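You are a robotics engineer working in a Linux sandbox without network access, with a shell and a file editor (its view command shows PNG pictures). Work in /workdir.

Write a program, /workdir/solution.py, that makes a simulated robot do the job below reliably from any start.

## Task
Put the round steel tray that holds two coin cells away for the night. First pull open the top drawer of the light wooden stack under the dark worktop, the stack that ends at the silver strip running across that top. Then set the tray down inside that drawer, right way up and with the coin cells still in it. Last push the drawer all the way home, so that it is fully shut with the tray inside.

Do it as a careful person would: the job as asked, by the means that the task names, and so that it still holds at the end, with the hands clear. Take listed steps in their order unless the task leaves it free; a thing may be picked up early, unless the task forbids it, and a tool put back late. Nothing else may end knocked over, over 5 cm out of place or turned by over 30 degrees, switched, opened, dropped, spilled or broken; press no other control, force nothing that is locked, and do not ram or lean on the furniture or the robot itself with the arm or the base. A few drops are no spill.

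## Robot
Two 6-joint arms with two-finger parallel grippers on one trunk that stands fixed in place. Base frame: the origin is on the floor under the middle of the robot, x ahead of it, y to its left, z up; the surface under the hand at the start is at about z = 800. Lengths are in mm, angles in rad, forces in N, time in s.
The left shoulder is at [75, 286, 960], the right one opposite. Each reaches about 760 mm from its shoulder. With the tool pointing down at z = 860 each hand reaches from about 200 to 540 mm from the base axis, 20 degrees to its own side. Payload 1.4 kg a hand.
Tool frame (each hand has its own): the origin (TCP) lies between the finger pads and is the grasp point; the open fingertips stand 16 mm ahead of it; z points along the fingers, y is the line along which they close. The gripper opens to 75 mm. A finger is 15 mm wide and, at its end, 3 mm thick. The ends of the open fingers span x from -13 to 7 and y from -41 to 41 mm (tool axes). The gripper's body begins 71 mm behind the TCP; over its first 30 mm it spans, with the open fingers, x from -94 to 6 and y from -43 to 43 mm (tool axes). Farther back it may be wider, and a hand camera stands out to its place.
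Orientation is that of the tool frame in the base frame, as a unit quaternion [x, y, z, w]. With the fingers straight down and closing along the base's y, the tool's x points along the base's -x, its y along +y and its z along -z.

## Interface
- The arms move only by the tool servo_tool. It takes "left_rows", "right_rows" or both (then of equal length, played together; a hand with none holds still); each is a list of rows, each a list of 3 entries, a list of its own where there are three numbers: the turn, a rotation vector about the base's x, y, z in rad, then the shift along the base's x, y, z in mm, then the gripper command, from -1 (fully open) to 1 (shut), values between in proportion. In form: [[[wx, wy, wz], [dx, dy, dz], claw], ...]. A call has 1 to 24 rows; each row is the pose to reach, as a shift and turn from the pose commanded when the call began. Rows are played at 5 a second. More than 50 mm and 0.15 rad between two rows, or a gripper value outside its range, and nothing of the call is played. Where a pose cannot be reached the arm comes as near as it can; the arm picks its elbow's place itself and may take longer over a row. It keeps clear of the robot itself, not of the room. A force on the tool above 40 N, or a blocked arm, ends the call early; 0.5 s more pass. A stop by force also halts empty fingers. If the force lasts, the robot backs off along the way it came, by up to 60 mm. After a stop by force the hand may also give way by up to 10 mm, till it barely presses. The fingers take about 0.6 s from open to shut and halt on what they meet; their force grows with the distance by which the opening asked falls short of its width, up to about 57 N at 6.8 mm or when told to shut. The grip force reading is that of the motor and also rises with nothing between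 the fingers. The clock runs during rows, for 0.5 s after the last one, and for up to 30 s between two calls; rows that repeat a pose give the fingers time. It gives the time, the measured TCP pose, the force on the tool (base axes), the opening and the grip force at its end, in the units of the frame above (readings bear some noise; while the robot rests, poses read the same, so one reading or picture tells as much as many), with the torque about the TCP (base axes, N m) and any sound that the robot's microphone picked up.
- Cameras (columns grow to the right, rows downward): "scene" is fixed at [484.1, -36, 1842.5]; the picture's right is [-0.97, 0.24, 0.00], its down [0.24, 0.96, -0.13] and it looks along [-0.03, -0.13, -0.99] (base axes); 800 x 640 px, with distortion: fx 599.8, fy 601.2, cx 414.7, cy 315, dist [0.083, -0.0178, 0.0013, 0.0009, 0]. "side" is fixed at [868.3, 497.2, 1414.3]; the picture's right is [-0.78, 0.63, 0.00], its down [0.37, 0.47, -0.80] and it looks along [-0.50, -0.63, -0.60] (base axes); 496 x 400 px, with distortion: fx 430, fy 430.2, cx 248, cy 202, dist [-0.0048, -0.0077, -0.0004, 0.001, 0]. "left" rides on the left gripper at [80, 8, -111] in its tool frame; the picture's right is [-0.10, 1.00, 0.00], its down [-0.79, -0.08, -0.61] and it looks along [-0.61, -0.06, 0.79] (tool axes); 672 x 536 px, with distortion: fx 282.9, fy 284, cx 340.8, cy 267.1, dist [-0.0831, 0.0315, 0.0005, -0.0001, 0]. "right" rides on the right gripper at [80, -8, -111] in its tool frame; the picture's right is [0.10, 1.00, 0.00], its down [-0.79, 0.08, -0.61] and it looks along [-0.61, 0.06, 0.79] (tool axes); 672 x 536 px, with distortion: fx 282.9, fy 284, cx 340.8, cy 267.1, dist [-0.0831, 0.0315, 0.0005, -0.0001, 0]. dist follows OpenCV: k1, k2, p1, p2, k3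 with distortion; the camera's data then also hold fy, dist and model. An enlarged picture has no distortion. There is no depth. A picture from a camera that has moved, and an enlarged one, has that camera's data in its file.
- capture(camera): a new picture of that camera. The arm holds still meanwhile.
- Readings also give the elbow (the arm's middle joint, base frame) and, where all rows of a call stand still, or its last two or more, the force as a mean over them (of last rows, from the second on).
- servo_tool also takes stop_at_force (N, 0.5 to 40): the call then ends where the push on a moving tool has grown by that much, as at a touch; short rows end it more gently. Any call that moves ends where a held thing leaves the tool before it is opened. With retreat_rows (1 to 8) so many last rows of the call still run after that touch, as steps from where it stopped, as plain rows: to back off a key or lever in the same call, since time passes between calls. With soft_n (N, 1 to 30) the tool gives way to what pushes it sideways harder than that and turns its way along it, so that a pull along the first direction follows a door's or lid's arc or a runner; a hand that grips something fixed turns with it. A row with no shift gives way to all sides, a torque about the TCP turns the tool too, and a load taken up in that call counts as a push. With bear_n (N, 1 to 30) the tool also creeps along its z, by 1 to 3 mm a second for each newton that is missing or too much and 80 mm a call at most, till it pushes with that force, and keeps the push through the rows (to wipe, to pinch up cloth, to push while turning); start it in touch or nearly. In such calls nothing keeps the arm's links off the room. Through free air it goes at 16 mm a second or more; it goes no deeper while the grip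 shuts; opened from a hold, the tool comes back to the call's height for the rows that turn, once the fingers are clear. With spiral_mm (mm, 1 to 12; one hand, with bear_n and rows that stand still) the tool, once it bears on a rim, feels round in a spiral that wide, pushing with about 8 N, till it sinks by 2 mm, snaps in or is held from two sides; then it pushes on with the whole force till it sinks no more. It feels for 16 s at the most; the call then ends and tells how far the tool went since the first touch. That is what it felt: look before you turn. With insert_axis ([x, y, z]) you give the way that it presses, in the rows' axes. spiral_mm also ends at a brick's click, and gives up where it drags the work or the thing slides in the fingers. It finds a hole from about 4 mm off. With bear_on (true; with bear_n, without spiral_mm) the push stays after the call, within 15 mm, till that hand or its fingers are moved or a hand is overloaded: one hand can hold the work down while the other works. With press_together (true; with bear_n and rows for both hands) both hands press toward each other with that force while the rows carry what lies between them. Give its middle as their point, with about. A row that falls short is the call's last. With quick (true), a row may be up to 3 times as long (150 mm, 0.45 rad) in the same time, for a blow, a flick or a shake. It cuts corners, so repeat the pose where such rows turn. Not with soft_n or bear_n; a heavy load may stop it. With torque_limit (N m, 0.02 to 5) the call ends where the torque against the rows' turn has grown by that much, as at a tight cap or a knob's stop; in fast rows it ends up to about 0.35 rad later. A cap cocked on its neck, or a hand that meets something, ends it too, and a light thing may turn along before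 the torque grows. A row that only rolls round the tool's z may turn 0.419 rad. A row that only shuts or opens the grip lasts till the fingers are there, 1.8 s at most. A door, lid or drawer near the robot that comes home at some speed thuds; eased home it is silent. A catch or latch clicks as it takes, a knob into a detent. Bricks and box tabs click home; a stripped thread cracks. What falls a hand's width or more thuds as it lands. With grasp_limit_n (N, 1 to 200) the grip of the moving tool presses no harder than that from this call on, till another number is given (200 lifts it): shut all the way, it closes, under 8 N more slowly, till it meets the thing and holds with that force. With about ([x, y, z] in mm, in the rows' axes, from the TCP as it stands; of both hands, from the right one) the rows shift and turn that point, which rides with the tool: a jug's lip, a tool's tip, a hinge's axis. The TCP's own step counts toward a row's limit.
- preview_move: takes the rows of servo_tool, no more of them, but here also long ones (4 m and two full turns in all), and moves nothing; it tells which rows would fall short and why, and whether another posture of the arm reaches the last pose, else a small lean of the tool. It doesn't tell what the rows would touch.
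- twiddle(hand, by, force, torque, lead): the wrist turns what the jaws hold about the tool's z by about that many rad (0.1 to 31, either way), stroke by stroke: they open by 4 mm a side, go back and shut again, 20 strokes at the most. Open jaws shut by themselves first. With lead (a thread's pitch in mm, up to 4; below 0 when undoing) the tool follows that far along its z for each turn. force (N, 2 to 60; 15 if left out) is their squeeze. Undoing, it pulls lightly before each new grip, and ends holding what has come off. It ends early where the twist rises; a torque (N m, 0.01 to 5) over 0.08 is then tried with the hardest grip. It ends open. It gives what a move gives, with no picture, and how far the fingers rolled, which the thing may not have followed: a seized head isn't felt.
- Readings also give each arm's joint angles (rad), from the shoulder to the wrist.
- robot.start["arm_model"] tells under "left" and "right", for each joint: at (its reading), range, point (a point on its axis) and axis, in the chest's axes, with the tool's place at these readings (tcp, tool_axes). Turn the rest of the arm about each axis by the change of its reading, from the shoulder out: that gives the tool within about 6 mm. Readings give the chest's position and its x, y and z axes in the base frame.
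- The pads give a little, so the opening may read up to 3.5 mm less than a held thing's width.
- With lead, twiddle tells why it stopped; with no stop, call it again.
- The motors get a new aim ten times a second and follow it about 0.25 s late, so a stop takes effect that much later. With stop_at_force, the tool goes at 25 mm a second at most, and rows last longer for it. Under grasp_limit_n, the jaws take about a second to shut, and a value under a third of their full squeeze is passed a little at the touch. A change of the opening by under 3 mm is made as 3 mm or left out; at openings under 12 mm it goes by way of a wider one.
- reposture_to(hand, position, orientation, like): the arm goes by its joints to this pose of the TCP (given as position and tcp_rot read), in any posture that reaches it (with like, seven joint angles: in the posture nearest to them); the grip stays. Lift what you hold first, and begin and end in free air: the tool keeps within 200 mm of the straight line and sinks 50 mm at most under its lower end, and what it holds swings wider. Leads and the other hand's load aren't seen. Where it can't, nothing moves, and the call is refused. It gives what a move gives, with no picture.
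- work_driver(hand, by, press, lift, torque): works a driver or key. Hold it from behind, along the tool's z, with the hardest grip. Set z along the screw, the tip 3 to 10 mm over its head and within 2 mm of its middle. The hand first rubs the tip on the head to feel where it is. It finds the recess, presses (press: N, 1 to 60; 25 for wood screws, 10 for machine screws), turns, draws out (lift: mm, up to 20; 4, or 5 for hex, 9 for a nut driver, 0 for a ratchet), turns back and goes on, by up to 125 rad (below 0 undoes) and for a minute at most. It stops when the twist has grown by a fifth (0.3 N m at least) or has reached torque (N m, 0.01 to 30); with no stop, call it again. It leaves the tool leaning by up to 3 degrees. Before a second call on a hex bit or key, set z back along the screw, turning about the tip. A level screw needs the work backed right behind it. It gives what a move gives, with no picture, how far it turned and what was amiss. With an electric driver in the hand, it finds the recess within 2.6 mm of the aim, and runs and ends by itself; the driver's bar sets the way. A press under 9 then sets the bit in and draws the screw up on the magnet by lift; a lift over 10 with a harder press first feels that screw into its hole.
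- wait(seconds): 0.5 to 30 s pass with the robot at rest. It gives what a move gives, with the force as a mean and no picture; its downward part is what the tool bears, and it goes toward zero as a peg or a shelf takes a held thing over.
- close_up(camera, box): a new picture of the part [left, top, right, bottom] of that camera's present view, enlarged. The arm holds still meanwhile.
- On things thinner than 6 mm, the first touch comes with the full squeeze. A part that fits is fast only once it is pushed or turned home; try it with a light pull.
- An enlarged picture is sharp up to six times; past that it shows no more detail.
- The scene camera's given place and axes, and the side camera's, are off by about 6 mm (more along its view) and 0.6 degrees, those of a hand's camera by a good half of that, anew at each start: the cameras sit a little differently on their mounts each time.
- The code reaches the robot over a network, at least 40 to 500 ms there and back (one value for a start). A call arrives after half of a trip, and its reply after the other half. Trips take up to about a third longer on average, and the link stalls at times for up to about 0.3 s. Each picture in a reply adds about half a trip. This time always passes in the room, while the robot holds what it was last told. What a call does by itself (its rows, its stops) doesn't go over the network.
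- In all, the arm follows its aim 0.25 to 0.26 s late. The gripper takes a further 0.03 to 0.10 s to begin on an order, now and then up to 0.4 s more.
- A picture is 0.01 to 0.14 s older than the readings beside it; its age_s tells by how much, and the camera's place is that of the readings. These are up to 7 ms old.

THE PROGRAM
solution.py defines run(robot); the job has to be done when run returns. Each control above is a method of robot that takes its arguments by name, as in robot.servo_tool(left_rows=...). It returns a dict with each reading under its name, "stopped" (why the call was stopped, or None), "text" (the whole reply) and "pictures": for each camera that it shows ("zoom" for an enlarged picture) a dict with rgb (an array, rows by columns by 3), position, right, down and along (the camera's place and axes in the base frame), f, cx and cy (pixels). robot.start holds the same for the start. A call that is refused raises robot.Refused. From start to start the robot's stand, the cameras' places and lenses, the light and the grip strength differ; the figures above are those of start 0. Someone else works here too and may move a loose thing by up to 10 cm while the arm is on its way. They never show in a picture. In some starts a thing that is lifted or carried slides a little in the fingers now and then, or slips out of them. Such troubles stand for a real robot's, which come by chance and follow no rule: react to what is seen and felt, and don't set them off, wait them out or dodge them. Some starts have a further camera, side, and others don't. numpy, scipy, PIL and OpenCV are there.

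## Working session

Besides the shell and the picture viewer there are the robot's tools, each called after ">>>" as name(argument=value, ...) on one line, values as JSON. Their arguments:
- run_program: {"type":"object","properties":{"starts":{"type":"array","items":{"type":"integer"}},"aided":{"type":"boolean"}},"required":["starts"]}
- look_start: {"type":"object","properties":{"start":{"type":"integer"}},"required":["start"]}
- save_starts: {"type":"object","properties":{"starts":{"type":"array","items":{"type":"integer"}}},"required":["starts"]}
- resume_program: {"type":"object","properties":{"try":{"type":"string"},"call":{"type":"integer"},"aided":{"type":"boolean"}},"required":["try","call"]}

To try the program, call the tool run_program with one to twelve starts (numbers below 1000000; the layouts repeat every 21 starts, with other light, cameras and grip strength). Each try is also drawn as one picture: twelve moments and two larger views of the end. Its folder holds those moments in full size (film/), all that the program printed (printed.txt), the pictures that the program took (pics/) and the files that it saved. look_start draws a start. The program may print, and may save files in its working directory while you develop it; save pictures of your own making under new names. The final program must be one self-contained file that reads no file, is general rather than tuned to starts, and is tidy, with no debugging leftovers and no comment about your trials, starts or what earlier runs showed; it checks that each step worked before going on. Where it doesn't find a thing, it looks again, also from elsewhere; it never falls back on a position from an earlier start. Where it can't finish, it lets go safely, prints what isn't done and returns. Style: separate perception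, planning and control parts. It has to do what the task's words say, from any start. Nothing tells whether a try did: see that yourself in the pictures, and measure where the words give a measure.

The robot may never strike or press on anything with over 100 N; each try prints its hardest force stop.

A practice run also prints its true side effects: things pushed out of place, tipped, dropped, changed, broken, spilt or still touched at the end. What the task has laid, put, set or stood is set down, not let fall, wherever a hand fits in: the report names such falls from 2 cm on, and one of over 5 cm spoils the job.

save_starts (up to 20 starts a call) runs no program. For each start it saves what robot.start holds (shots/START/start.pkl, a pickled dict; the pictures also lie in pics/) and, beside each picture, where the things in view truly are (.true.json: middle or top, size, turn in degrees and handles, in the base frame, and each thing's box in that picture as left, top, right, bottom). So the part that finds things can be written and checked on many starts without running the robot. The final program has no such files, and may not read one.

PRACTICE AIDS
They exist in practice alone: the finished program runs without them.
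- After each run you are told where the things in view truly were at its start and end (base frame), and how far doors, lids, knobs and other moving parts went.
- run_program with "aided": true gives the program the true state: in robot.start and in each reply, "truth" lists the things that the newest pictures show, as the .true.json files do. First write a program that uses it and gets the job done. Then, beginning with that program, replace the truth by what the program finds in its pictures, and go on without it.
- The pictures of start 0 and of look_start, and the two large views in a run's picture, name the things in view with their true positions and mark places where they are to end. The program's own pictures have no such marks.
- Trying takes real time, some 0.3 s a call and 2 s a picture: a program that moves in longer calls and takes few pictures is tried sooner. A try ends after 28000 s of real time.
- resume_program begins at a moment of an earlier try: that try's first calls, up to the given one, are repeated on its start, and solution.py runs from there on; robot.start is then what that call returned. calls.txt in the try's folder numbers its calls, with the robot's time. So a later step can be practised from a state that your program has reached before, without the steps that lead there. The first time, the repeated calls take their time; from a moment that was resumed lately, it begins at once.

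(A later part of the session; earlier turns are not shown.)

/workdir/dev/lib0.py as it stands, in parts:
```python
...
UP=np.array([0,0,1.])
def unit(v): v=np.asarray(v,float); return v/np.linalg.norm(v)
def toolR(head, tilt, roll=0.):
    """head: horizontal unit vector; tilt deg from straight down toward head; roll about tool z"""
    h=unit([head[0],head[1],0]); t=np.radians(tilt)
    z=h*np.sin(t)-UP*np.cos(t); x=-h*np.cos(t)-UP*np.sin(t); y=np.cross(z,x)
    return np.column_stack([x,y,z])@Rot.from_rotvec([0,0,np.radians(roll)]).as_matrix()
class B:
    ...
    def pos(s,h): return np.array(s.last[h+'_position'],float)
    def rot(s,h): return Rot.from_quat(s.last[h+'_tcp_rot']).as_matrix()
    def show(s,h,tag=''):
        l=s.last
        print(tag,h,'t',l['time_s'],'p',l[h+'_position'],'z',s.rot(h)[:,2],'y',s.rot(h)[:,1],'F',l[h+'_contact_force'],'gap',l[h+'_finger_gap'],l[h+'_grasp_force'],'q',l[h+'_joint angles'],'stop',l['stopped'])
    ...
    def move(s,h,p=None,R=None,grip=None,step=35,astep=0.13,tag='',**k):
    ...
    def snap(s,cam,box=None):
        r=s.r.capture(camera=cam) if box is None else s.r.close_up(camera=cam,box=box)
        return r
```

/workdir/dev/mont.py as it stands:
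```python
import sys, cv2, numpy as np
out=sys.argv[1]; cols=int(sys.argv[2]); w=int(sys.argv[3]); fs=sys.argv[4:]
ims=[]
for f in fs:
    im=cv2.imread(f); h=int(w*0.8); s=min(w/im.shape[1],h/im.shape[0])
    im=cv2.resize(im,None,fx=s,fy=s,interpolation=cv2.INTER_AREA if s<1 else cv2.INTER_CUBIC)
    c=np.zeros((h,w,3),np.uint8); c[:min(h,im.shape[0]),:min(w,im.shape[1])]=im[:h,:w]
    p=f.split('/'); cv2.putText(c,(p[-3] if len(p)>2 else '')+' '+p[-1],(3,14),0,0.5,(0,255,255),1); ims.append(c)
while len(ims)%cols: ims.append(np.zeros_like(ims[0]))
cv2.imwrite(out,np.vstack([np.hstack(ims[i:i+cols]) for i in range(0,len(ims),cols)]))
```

View /tmp/m.png

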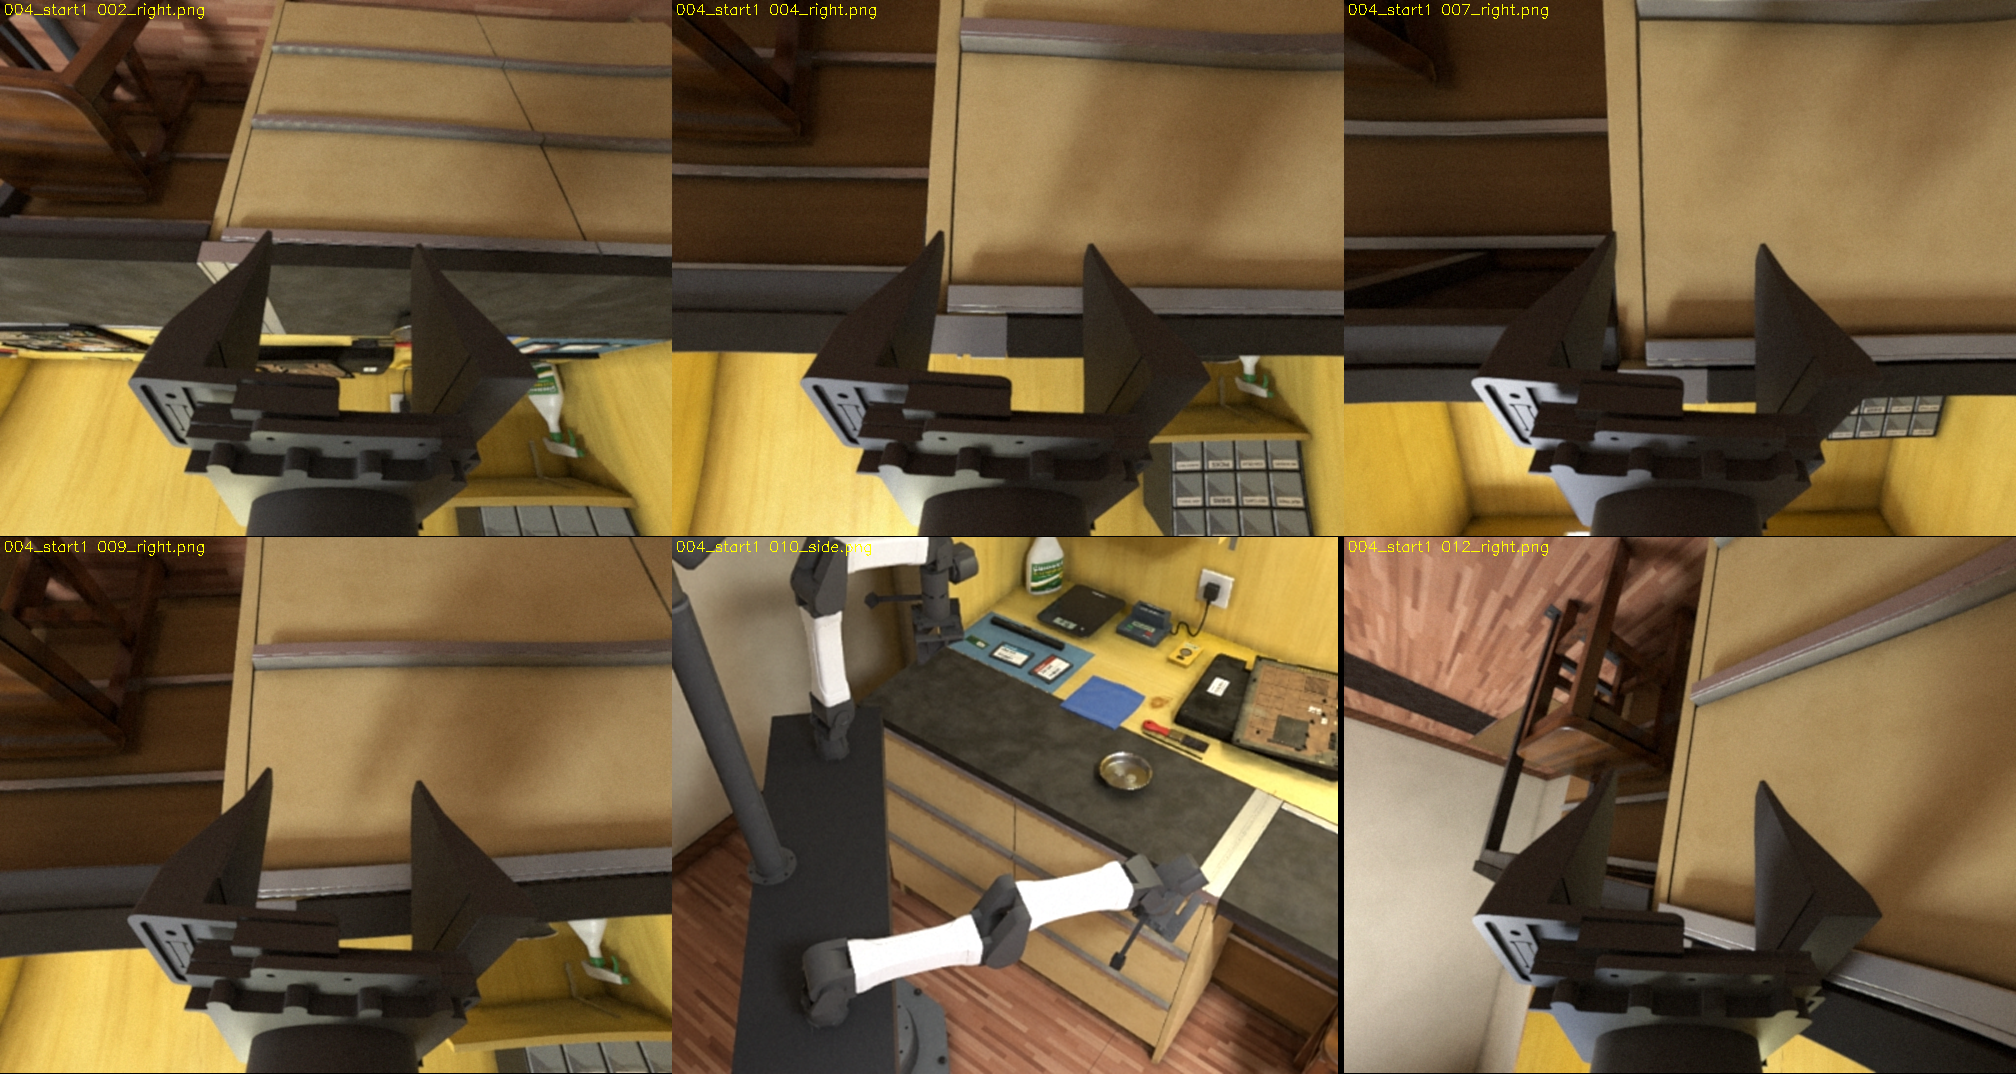

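```bash
cd /workdir/dev; cat > p2.py <<'EOF'
def proj(pic,P):
    d=np.asarray(P,float)-pic['position']; c=np.array([d@pic['right'],d@pic['down'],d@pic['along']])
    K=np.array([[pic['f'],0,pic['cx']],[0,pic.get('fy',pic['f']),pic['cy']],[0,0,1]])
    return cv2.projectPoints(c[None],np.zeros(3),np.zeros(3),K,np.array(pic.get('dist',np.zeros(5)),float))[0].ravel()
def zoom(b,cam,P,half):
    pic=b.snap(cam)['pictures'][cam]; u,v=proj(pic,P); H,W=pic['rgb'].shape[:2]
    u=np.clip(u,half,W-half-1); v=np.clip(v,half,H-half-1)
    r=b.snap(cam,[int(u-half),int(v-half),int(u+half),int(v+half)])
    print(u,v,{k:(x if k!='rgb' else x.shape) for k,x in r['pictures']['zoom'].items()})
def run(robot):
    b=B(robot)
    H=np.array([561,-135,759.]); out=unit([-1,1,0]); inn=-out; right=np.cross(inn,UP)
    E=H+right*232
    zoom(b,'side',E,50)
    zoom(b,'side',H-right*232-UP*227,50)
    h='right'
    b.move(h,E+out*100+UP*200,toolR(-right,0))
    b.move(h,E+out*100-UP*40,toolR(-right,15))
    zoom(b,h,E,70)
    b.move(h,E+out*95-UP*80,toolR(-right,25))
    zoom(b,h,E,70)
    zoom(b,h,E-UP*227,70)
    b.move(h,E+out*100+UP*200,toolR(-right,0))
    D=np.array([707,-212,815.])
    zoom(b,'side',D,45)
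    zoom(b,'scene',D,50)
    b.move(h,D+[-130,0,80],toolR([1,0,0],20))
    zoom(b,h,D,90)
    b.move(h,D+[-110,0,25],toolR([1,0,0],35))
    zoom(b,h,D,90)
EOF
cat lib0.py p2.py > ../solution.py
```

```text
(no output)
```

>>> run_program(starts=[9], aided=true)

```text
start 9: the program ran to its end; ended at 13 s after 24 calls; force stops 0; side effects: none; picture: runs/005_start9/film.png
truly, at the start (base frame, mm): left top drawer middle [687.0, -260.0, 635.0], slid to 0.0 (shut 0.0, open 360.0); steel parts dish middle [707.0, -212.0, 815.0], turned -135.0 degrees; coin cell middle [697.0, -223.0, 816.0], turned -135.0 degrees; coin cell middle [718.0, -202.0, 816.0], turned -135.0 degrees
truly, at the end (base frame, mm): left top drawer middle [687.0, -260.0, 635.0], slid to 0.0 (shut 0.0, open 360.0); steel parts dish middle [707.0, -212.0, 815.0], turned -135.0 degrees; coin cell middle [697.0, -223.0, 816.0], turned -135.0 degrees; coin cell middle [718.0, -202.0, 816.0], turned -135.0 degrees; nylon spudger middle [797.0, -345.0, 802.0], turned -134.0 degrees; dust brush middle [820.0, -361.0, 808.0], turned -131.0 degrees; microfibre cloth middle [969.0, -230.0, 803.0], its own corners [[968.0, -122.0, 803.0], [865.0, -230.0, 803.0], [970.0, -334.0, 803.0], [1072.0, -227.0, 803.0]], 100% lying open; left second drawer middle [684.0, -258.0, 408.0], slid to 0.0 (shut 0.0, open 360.0)
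truly, parts that move: left top drawer slides from 0 (shut) to 360 (open) mm: 0 at the start, 0 to 0 on the way, 0 at the end; left second drawer slides from 0 (shut) to 360 (open) mm: 0 at the start, 0 to 0 on the way, 0 at the end
0.77,  0.63, -0.04]), 'down': array([0.35, 0.49, 0.8 ]), 'along': array([ 0.53,  0.6 , -0.6 ]), 'f': 1032.9, 'cx': 1295.3, 'cy': 147.3, 'age_s': 0.021, 'rgb': (538, 672, 3)}
 right t 5.6 p [330.2, -231.0, 678.6] z [ 0.3   0.3  -0.91] y [-0.71  0.71 -0.  ] F [-0.5, 0.6, 5.1] gap 74.9 0.1 q [0.188, 0.675, 0.0, 2.543, -0.449, 1.332, -0.55] stop None
70.0 439.50188006857314 {'position': array([ 250.8, -320.7,  744.5]), 'right': array([-0.76,  0.64, -0.04]), 'down': array([0.27, 0.38, 0.89]), 'along': array([ 0.59,  0.67, -0.46]), 'f': 1023.3, 'cx': 1305.0, 'cy': -383.0, 'age_s': 0.029, 'rgb': (538, 672, 3)}
219.02713177769 73.21637314376866 {'position': array([ 250.8, -320.7,  744.6]), 'right': array([-0.76,  0.64, -0.04]), 'down': array([0.27, 0.38, 0.89]), 'along': array([ 0.59,  0.67, -0.46]), 'f': 996.2, 'cx': 785.9, 'cy': 981.0, 'age_s': 0.047, 'rgb': (538, 672, 3)}
 right t 8.4 p [322.0, -229.2, 955.6] z [-0.01  0.01 -1.  ] y [-0.7   0.71  0.02] F [-5.3, -1.6, -1.6] gap 74.9 0.0 q [0.326, 0.152, 0.0, 1.758, 1.236, 1.555, -0.456] stop None
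85.43263940835809 253.41892503198648 {'position': array([1088.5,  554. , 1388.9]), 'right': array([-0.68,  0.73,  0.  ]), 'down': array([ 0.37,  0.34, -0.87]), 'along': array([-0.63, -0.59, -0.5 ]), 'f': 2325.9, 'cx': 961.7, 'cy': -26.3, 'age_s': 0.098, 'rgb': (394, 496, 3)}
182.5299313710696 338.8642530231514 {'position': array([ 543.1,  245.7, 1819.2]), 'right': array([-0.92,  0.4 ,  0.  ]), 'down': array([ 0.37,  0.86, -0.36]), 'along': array([-0.14, -0.33, -0.93]), 'f': 4776.7, 'cx': 1888.4, 'cy': 173.3, 'age_s': 0.059, 'rgb': (640, 800, 3)}
 right t 11.2 p [577.6, -208.9, 900.7] z [ 0.34  0.01 -0.94] y [-0.01  1.    0.  ] F [-4.3, -0.8, -0.7] gap 74.9 0.0 q [0.178, 0.948, 0.0, 0.754, 1.094, 1.625, 0.159] stop None
328.2086462319121 258.7775933808693 {'position': array([ 464.8, -218.6,  977.5]), 'right': array([-0.1 ,  0.99, -0.03]), 'down': array([0.53, 0.08, 0.84]), 'along': array([ 0.84,  0.07, -0.53]), 'f': 832.7, 'cx': 374.9, 'cy': 296.5, 'age_s': 0.029, 'rgb': (538, 672, 3)}
 right t 12.8 p [596.0, -214.8, 828.4] z [ 0.56 -0.   -0.83] y [0.01 1.   0.  ] F [10.5, 2.3, -1.9] gap 74.9 0.0 q [0.176, 0.806, 0.0, 1.37, 0.379, 1.67, 0.154] stop None
335.47746004863694 288.7662239010239 {'position': array([ 467.4, -221.8,  874.8]), 'right': array([-0.07,  1.  , -0.05]), 'down': array([0.31, 0.07, 0.95]), 'along': array([ 0.95,  0.05, -0.32]), 'f': 833.1, 'cx': 353.5, 'cy': 205.6, 'age_s': 0.049, 'rgb': (538, 672, 3)}
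```

```bash
cd /workdir; ls runs/005_start9/pics/*.png; python3 dev/mont.py /tmp/m.png 3 672 $(ls runs/005_start9/pics/*zoom*.png)
```

```text
runs/005_start9/pics/000_left.png
runs/005_start9/pics/000_right.png
runs/005_start9/pics/000_scene.png
runs/005_start9/pics/000_side.png
runs/005_start9/pics/001_side.png
runs/005_start9/pics/002_zoom.png
runs/005_start9/pics/003_side.png
runs/005_start9/pics/004_zoom.png
runs/005_start9/pics/007_right.png
runs/005_start9/pics/008_zoom.png
runs/005_start9/pics/011_right.png
runs/005_start9/pics/012_zoom.png
runs/005_start9/pics/013_right.png
runs/005_start9/pics/014_zoom.png
runs/005_start9/pics/016_side.png
runs/005_start9/pics/017_zoom.png
runs/005_start9/pics/018_scene.png
runs/005_start9/pics/019_zoom.png
runs/005_start9/pics/021_right.png
runs/005_start9/pics/022_zoom.png
runs/005_start9/pics/024_right.png
runs/005_start9/pics/025_zoom.png
```

View /tmp/m.png

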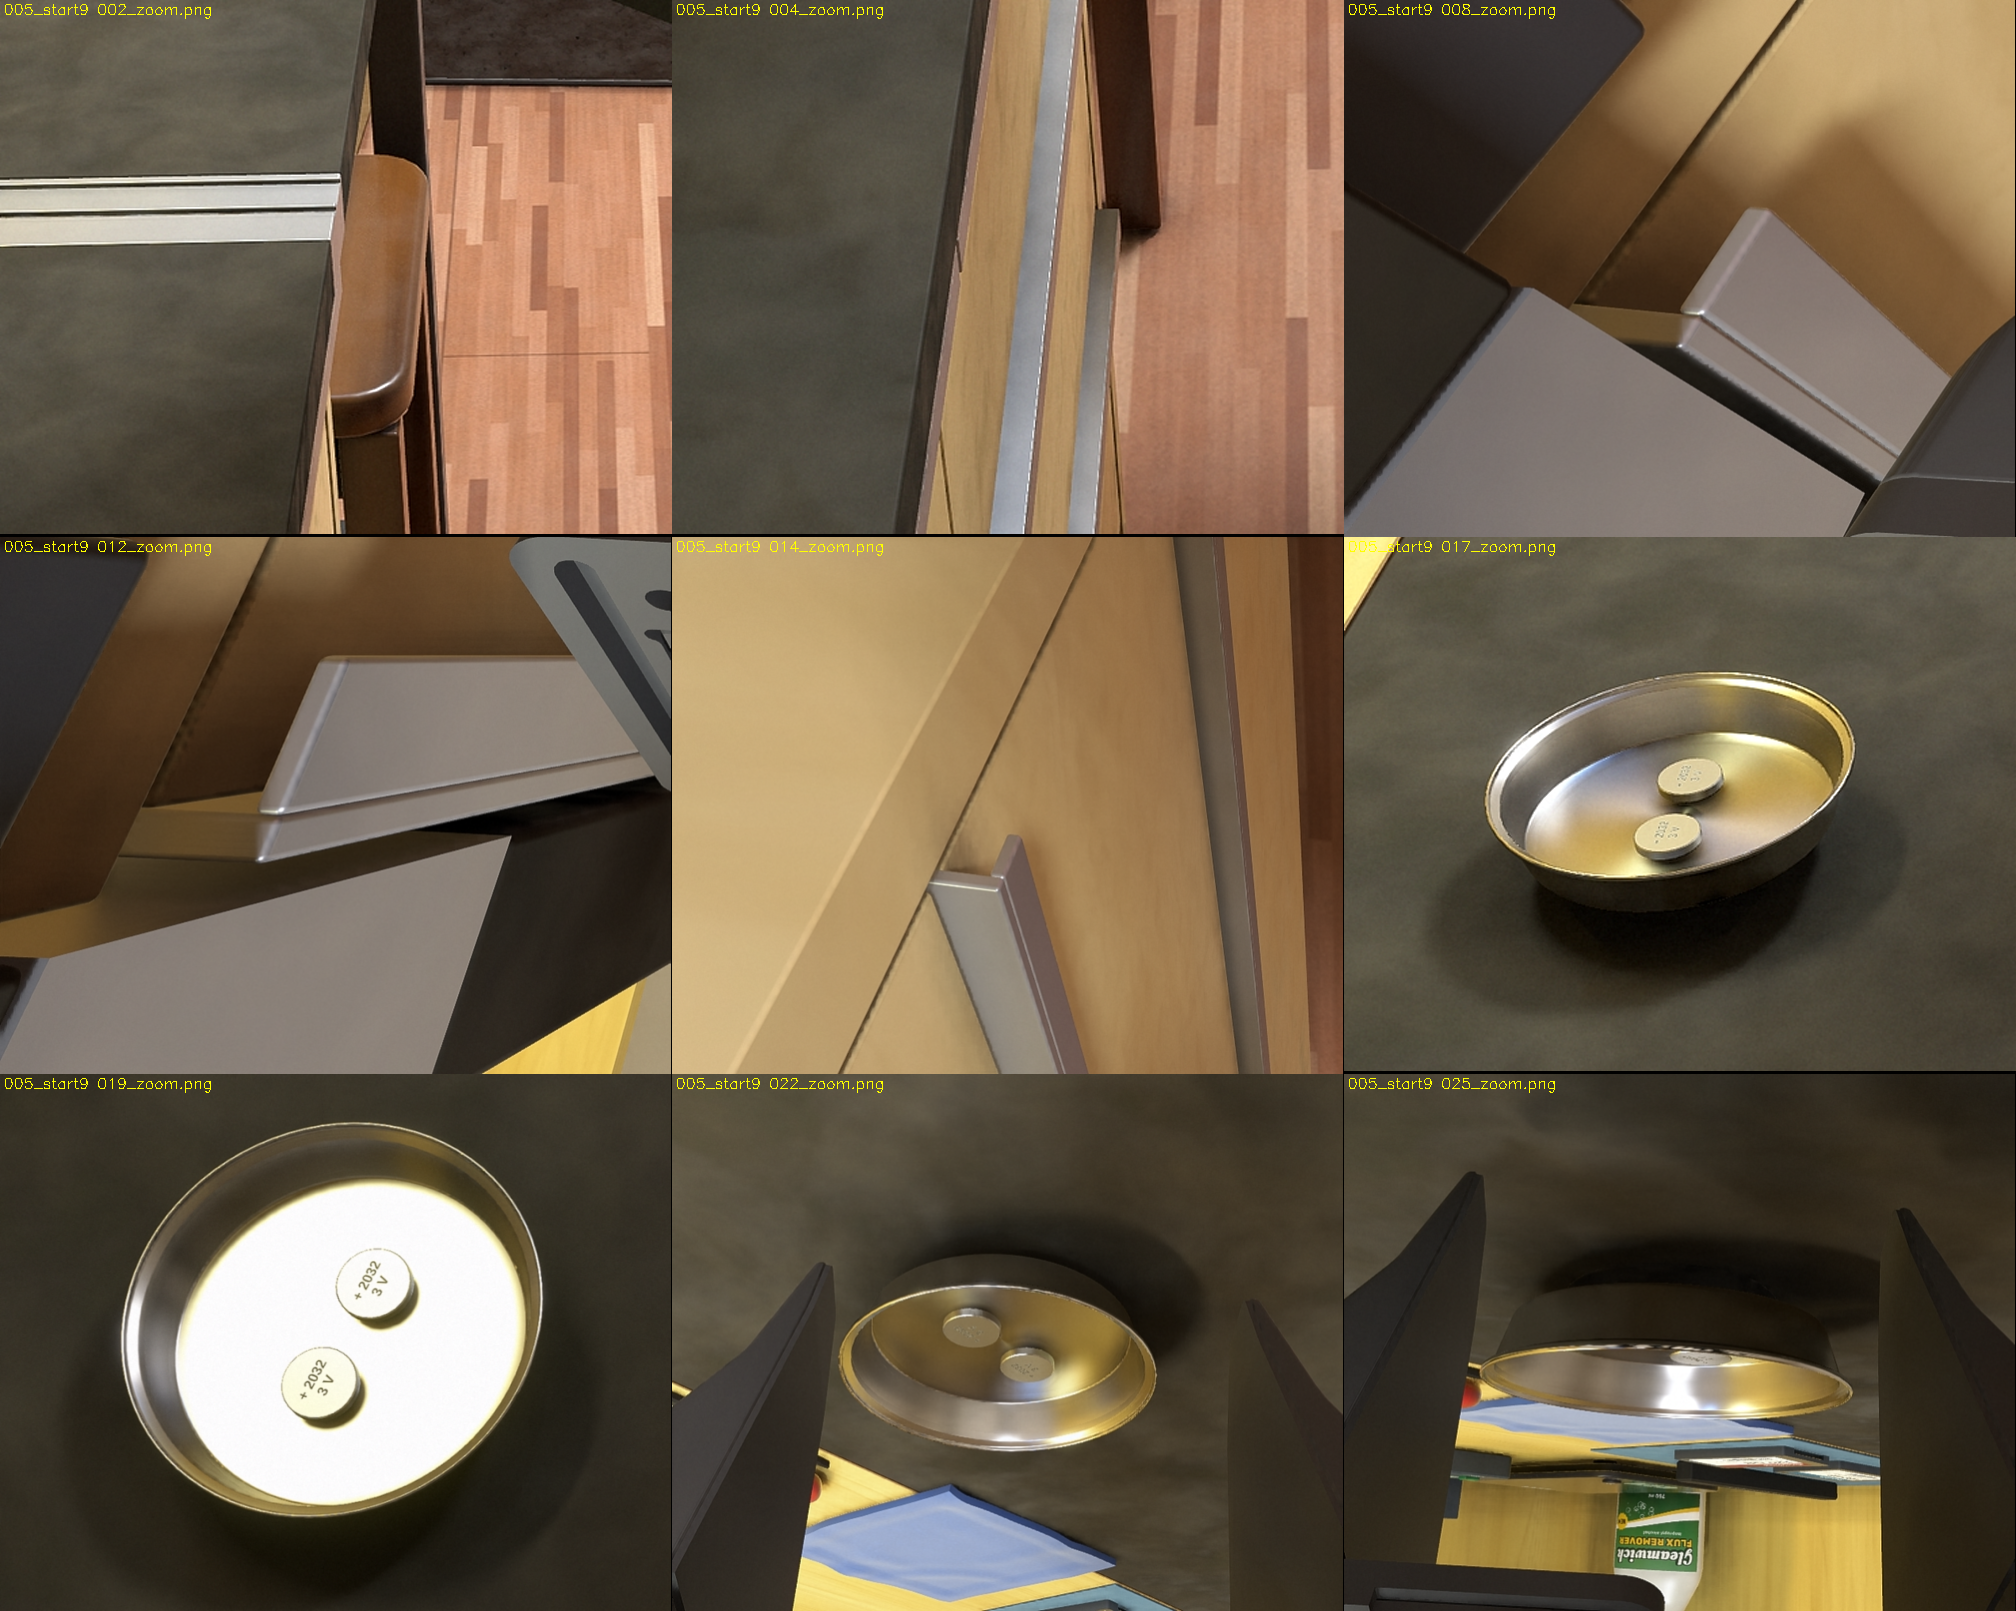

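```bash
cd /workdir/dev; cat > meas.py <<'EOF'
from lib0 import *
import json
def cam(f):
    c=json.load(open(f)); return {k:(np.array(v) if isinstance(v,list) else v) for k,v in c.items()}
def ray(c,u,v): return c['along']+c['right']*(u-c['cx'])/c['f']+c['down']*(v-c['cy'])/c['f']
H=np.array([561,-135,759.]); out=unit([-1,1,0]); inn=-out; right=np.cross(inn,UP)
def hit(c,u,v,r0):
    d=ray(c,u,v); t=(r0-(c['position']-H)@right)/(d@right); p=c['position']+t*d-H
    return np.array([p@out,p@right,p[2]+759])
c=cam('../runs/005_start9/pics/012_zoom.json')
for n,p in dict(lipob=(345,120),lipib=(322,120),liptop=(262,274),topo=(262,324),topi=(122,320),topib=(145,269)).items(): print(n,hit(c,*p,228))
print('wt',hit(c,50,421,252), hit(c,511,299,190))
c=cam('../runs/005_start9/pics/014_zoom.json')
for n,p in dict(lipob=(1022-672,839-537),lipib=(1007-672,835-537),liptop=(993-672,874-537),topo=(997-672,892-537),topi=(929-672,882-537),topib=(936-672,869-537)).items(): print(n,hit(c,*p,228))
c=cam('../runs/005_start9/pics/008_zoom.json')
for n,p in dict(lipob=(1769-1344,211),lipib=(1748-1344,209),liptop=(1682-1344,311),topo=(1679-1344,347),topib=(1574-1344,304)).items(): print(n,hit(c,*p,228))
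print('wt',hit(c,1531-1344,288,252), hit(c,1864-1344,493,190))
EOF
python3 meas.py; python3 - <<'EOF'
import cv2
a=cv2.imread('/workdir/runs/005_start9/pics/025_zoom.png')[130:380,100:560]
a=cv2.resize(a,None,fx=3,fy=3,interpolation=cv2.INTER_CUBIC)
a=(255*(a/255.)**0.55).astype('uint8')
cv2.imwrite('/tmp/m.png',a[::-1,::-1])
EOF
```

```text
lipob [  1.5  228.   746.08]
lipib [ -0.66 228.   746.17]
liptop [ -0.06 228.   759.25]
topo [  1.81 228.   763.12]
topi [-10.43 228.   763.19]
topib [-10.54 228.   759.2 ]
wt [  7.25 252.   765.58] [  2.98 190.   765.46]
lipob [  2.08 228.   535.45]
lipib [ -1.06 228.   534.67]
liptop [ -0.52 228.   547.84]
topo [  1.6  228.   553.31]
topi [-11.37 228.   552.52]
topib [-11.24 228.   548.24]
lipob [  1.4  228.   748.72]
lipib [ -0.91 228.   748.7 ]
liptop [ -0.64 228.   761.67]
topo [  1.36 228.   765.66]
topib [-11.43 228.   761.89]
wt [  7.66 252.   771.33] [  2.92 190.   768.26]
```

View /tmp/m.png

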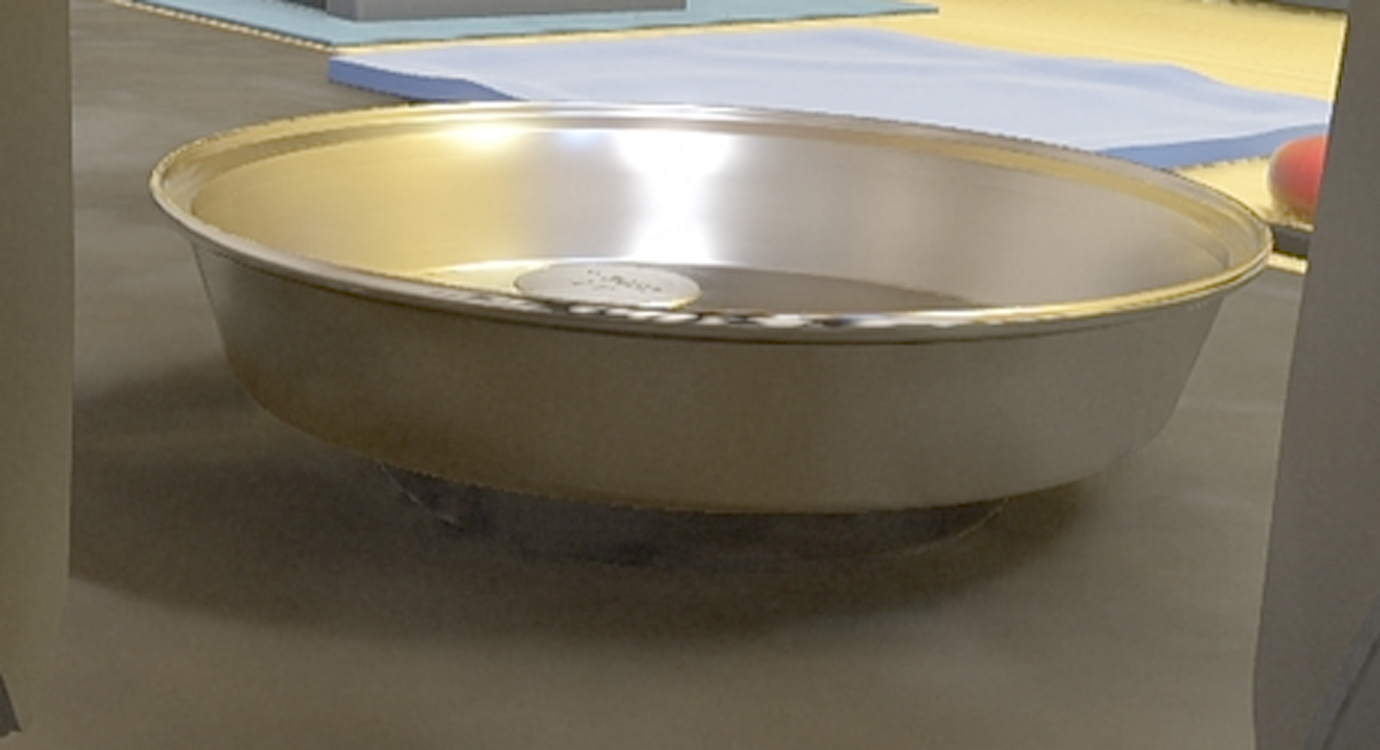

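```bash
cd /workdir/dev; sed -n '1,9p' p2.py >> lib0.py; tail -9 lib0.py; cat > p3.py <<'EOF'
def look(b,cam,h,half):
    zoom(b,cam,b.pos(h)+b.rot(h)@[-20,0,-50],half); b.show(h); print('Q',b.last[h+'_tcp_rot'])
def run(robot):
    b=B(robot)
    h='left'
    P=np.array([520,200,1050.])
    c=robot.start['pictures']['scene']['position']
    print(c)
    R=toolR([1,0,0],90,90)
    b.move(h,P,toolR([1,0,0],90,0)); look(b,'scene',h,110); look(b,'side',h,80)
    b.move(h,P,toolR([1,0,0],90,90)); look(b,'scene',h,110); look(b,'side',h,80)
    zoom(b,'scene',b.pos(h),50)
    b.move(h,P,toolR([1,0,0],90,0),grip=1); b.move(h);  look(b,'scene',h,110); zoom(b,'scene',b.pos(h),50); b.snap(h)
    b.move(h,P,toolR([1,0,0],90,-90),grip=-1); look(b,'scene',h,110); look(b,'side',h,80)
EOF
cat lib0.py p3.py > ../solution.py
```

```text
def proj(pic,P):
    d=np.asarray(P,float)-pic['position']; c=np.array([d@pic['right'],d@pic['down'],d@pic['along']])
    K=np.array([[pic['f'],0,pic['cx']],[0,pic.get('fy',pic['f']),pic['cy']],[0,0,1]])
    return cv2.projectPoints(c[None],np.zeros(3),np.zeros(3),K,np.array(pic.get('dist',np.zeros(5)),float))[0].ravel()
def zoom(b,cam,P,half):
    pic=b.snap(cam)['pictures'][cam]; u,v=proj(pic,P); H,W=pic['rgb'].shape[:2]
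    u=np.clip(u,half,W-half-1); v=np.clip(v,half,H-half-1)
    r=b.snap(cam,[int(u-half),int(v-half),int(u+half),int(v+half)])
    print(u,v,{k:(x if k!='rgb' else x.shape) for k,x in r['pictures']['zoom'].items()})
```

>>> run_program(starts=[9], aided=true)

```text
start 9: the program ran to its end; ended at 16 s after 24 calls; force stops 0; side effects: none; picture: runs/006_start9/film.png
truly, at the start (base frame, mm): left top drawer middle [687.0, -260.0, 635.0], slid to 0.0 (shut 0.0, open 360.0); steel parts dish middle [707.0, -212.0, 815.0], turned -135.0 degrees; coin cell middle [697.0, -223.0, 816.0], turned -135.0 degrees; coin cell middle [718.0, -202.0, 816.0], turned -135.0 degrees
truly, at the end (base frame, mm): left top drawer middle [687.0, -260.0, 635.0], slid to 0.0 (shut 0.0, open 360.0); steel parts dish middle [707.0, -212.0, 815.0], turned -135.0 degrees; coin cell middle [697.0, -223.0, 816.0], turned -135.0 degrees; coin cell middle [718.0, -202.0, 816.0], turned -135.0 degrees
truly, parts that move: left top drawer slides from 0 (shut) to 360 (open) mm: 0 at the start, 0 to 0 on the way, 0 at the end
501, 0.502, 0.501]
418.8765809059363 552.8287029905251 {'position': array([ 543.1,  245.7, 1819.2]), 'right': array([-0.92,  0.4 ,  0.  ]), 'down': array([ 0.37,  0.86, -0.36]), 'along': array([-0.14, -0.33, -0.93]), 'f': 4873.0, 'cx': 378.6, 'cy': -1219.9, 'age_s': 0.109, 'rgb': (640, 800, 3)}
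 left t 10.6 p [521.1, 197.7, 1045.1] z [ 1.  0. -0.] y [-0.    1.    0.01] F [0.2, -1.1, 0.1] gap 0.0 41.6 q [0.337, 0.017, 0.0, 2.354, -0.798, 1.908, -0.01] stop None
 left t 11.4 p [521.1, 197.8, 1045.0] z [ 1.  0. -0.] y [-0.    1.    0.01] F [2.7, -1.5, 0.2] gap 0.0 41.6 q [0.337, 0.017, 0.0, 2.354, -0.798, 1.909, -0.01] stop None
462.92364947884283 527.0214721894124 {'position': array([ 543.1,  245.7, 1819.2]), 'right': array([-0.92,  0.4 ,  0.  ]), 'down': array([ 0.37,  0.86, -0.36]), 'along': array([-0.14, -0.33, -0.93]), 'f': 2205.8, 'cx': 260.3, 'cy': -301.2, 'age_s': 0.076, 'rgb': (640, 800, 3)}
 left t 11.4 p [521.1, 197.8, 1045.0] z [ 1.  0. -0.] y [-0.    1.    0.01] F [2.7, -1.5, 0.2] gap 0.0 41.6 q [0.337, 0.017, 0.0, 2.354, -0.798, 1.909, -0.01] stop None
Q [0.004, 0.708, 0.005, 0.706]
416.063671715837 550.2596295560345 {'position': array([ 543.1,  245.7, 1819.2]), 'right': array([-0.92,  0.4 ,  0.  ]), 'down': array([ 0.37,  0.86, -0.36]), 'along': array([-0.14, -0.33, -0.93]), 'f': 4873.0, 'cx': 391.8, 'cy': -1207.0, 'age_s': 0.097, 'rgb': (640, 800, 3)}
 left t 15.0 p [518.7, 199.6, 1055.2] z [1.   0.01 0.01] y [ 0.01  0.   -1.  ] F [1.7, -0.4, -0.2] gap 74.9 0.0 q [0.194, 0.066, 0.0, 2.485, -0.99, 1.77, 1.567] stop None
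474.0661961778077 529.0 {'position': array([ 543.1,  245.7, 1819.2]), 'right': array([-0.92,  0.4 ,  0.  ]), 'down': array([ 0.37,  0.86, -0.36]), 'along': array([-0.14, -0.33, -0.93]), 'f': 2205.0, 'cx': 224.9, 'cy': -306.7, 'age_s': 0.068, 'rgb': (640, 800, 3)}
 left t 15.0 p [518.7, 199.6, 1055.2] z [1.   0.01 0.01] y [ 0.01  0.   -1.  ] F [1.7, -0.4, -0.2] gap 74.9 0.0 q [0.194, 0.066, 0.0, 2.485, -0.99, 1.77, 1.567] stop None
Q [-0.499, 0.497, -0.5, 0.504]
373.063710949119 165.0030027431737 {'position': array([1088.5,  554. , 1388.9]), 'right': array([-0.68,  0.73,  0.  ]), 'down': array([ 0.37,  0.34, -0.87]), 'along': array([-0.63, -0.59, -0.5 ]), 'f': 1311.4, 'cx': -60.0, 'cy': 288.0, 'age_s': 0.043, 'rgb': (394, 496, 3)}
 left t 15.0 p [518.7, 199.6, 1055.2] z [1.   0.01 0.01] y [ 0.01  0.   -1.  ] F [1.7, -0.4, -0.2] gap 74.9 0.0 q [0.194, 0.066, 0.0, 2.485, -0.99, 1.77, 1.567] stop None
Q [-0.499, 0.497, -0.5, 0.504]
```

```bash
cd /workdir; python3 dev/mont.py /tmp/m.png 3 672 $(ls runs/006_start9/pics/*zoom*.png); python3 -c "
import cv2
a=cv2.imread('/tmp/m.png'); cv2.imwrite('/tmp/m.png',(255*(a/255.)**0.7).astype('uint8'))"
```

```text
(no output)
```

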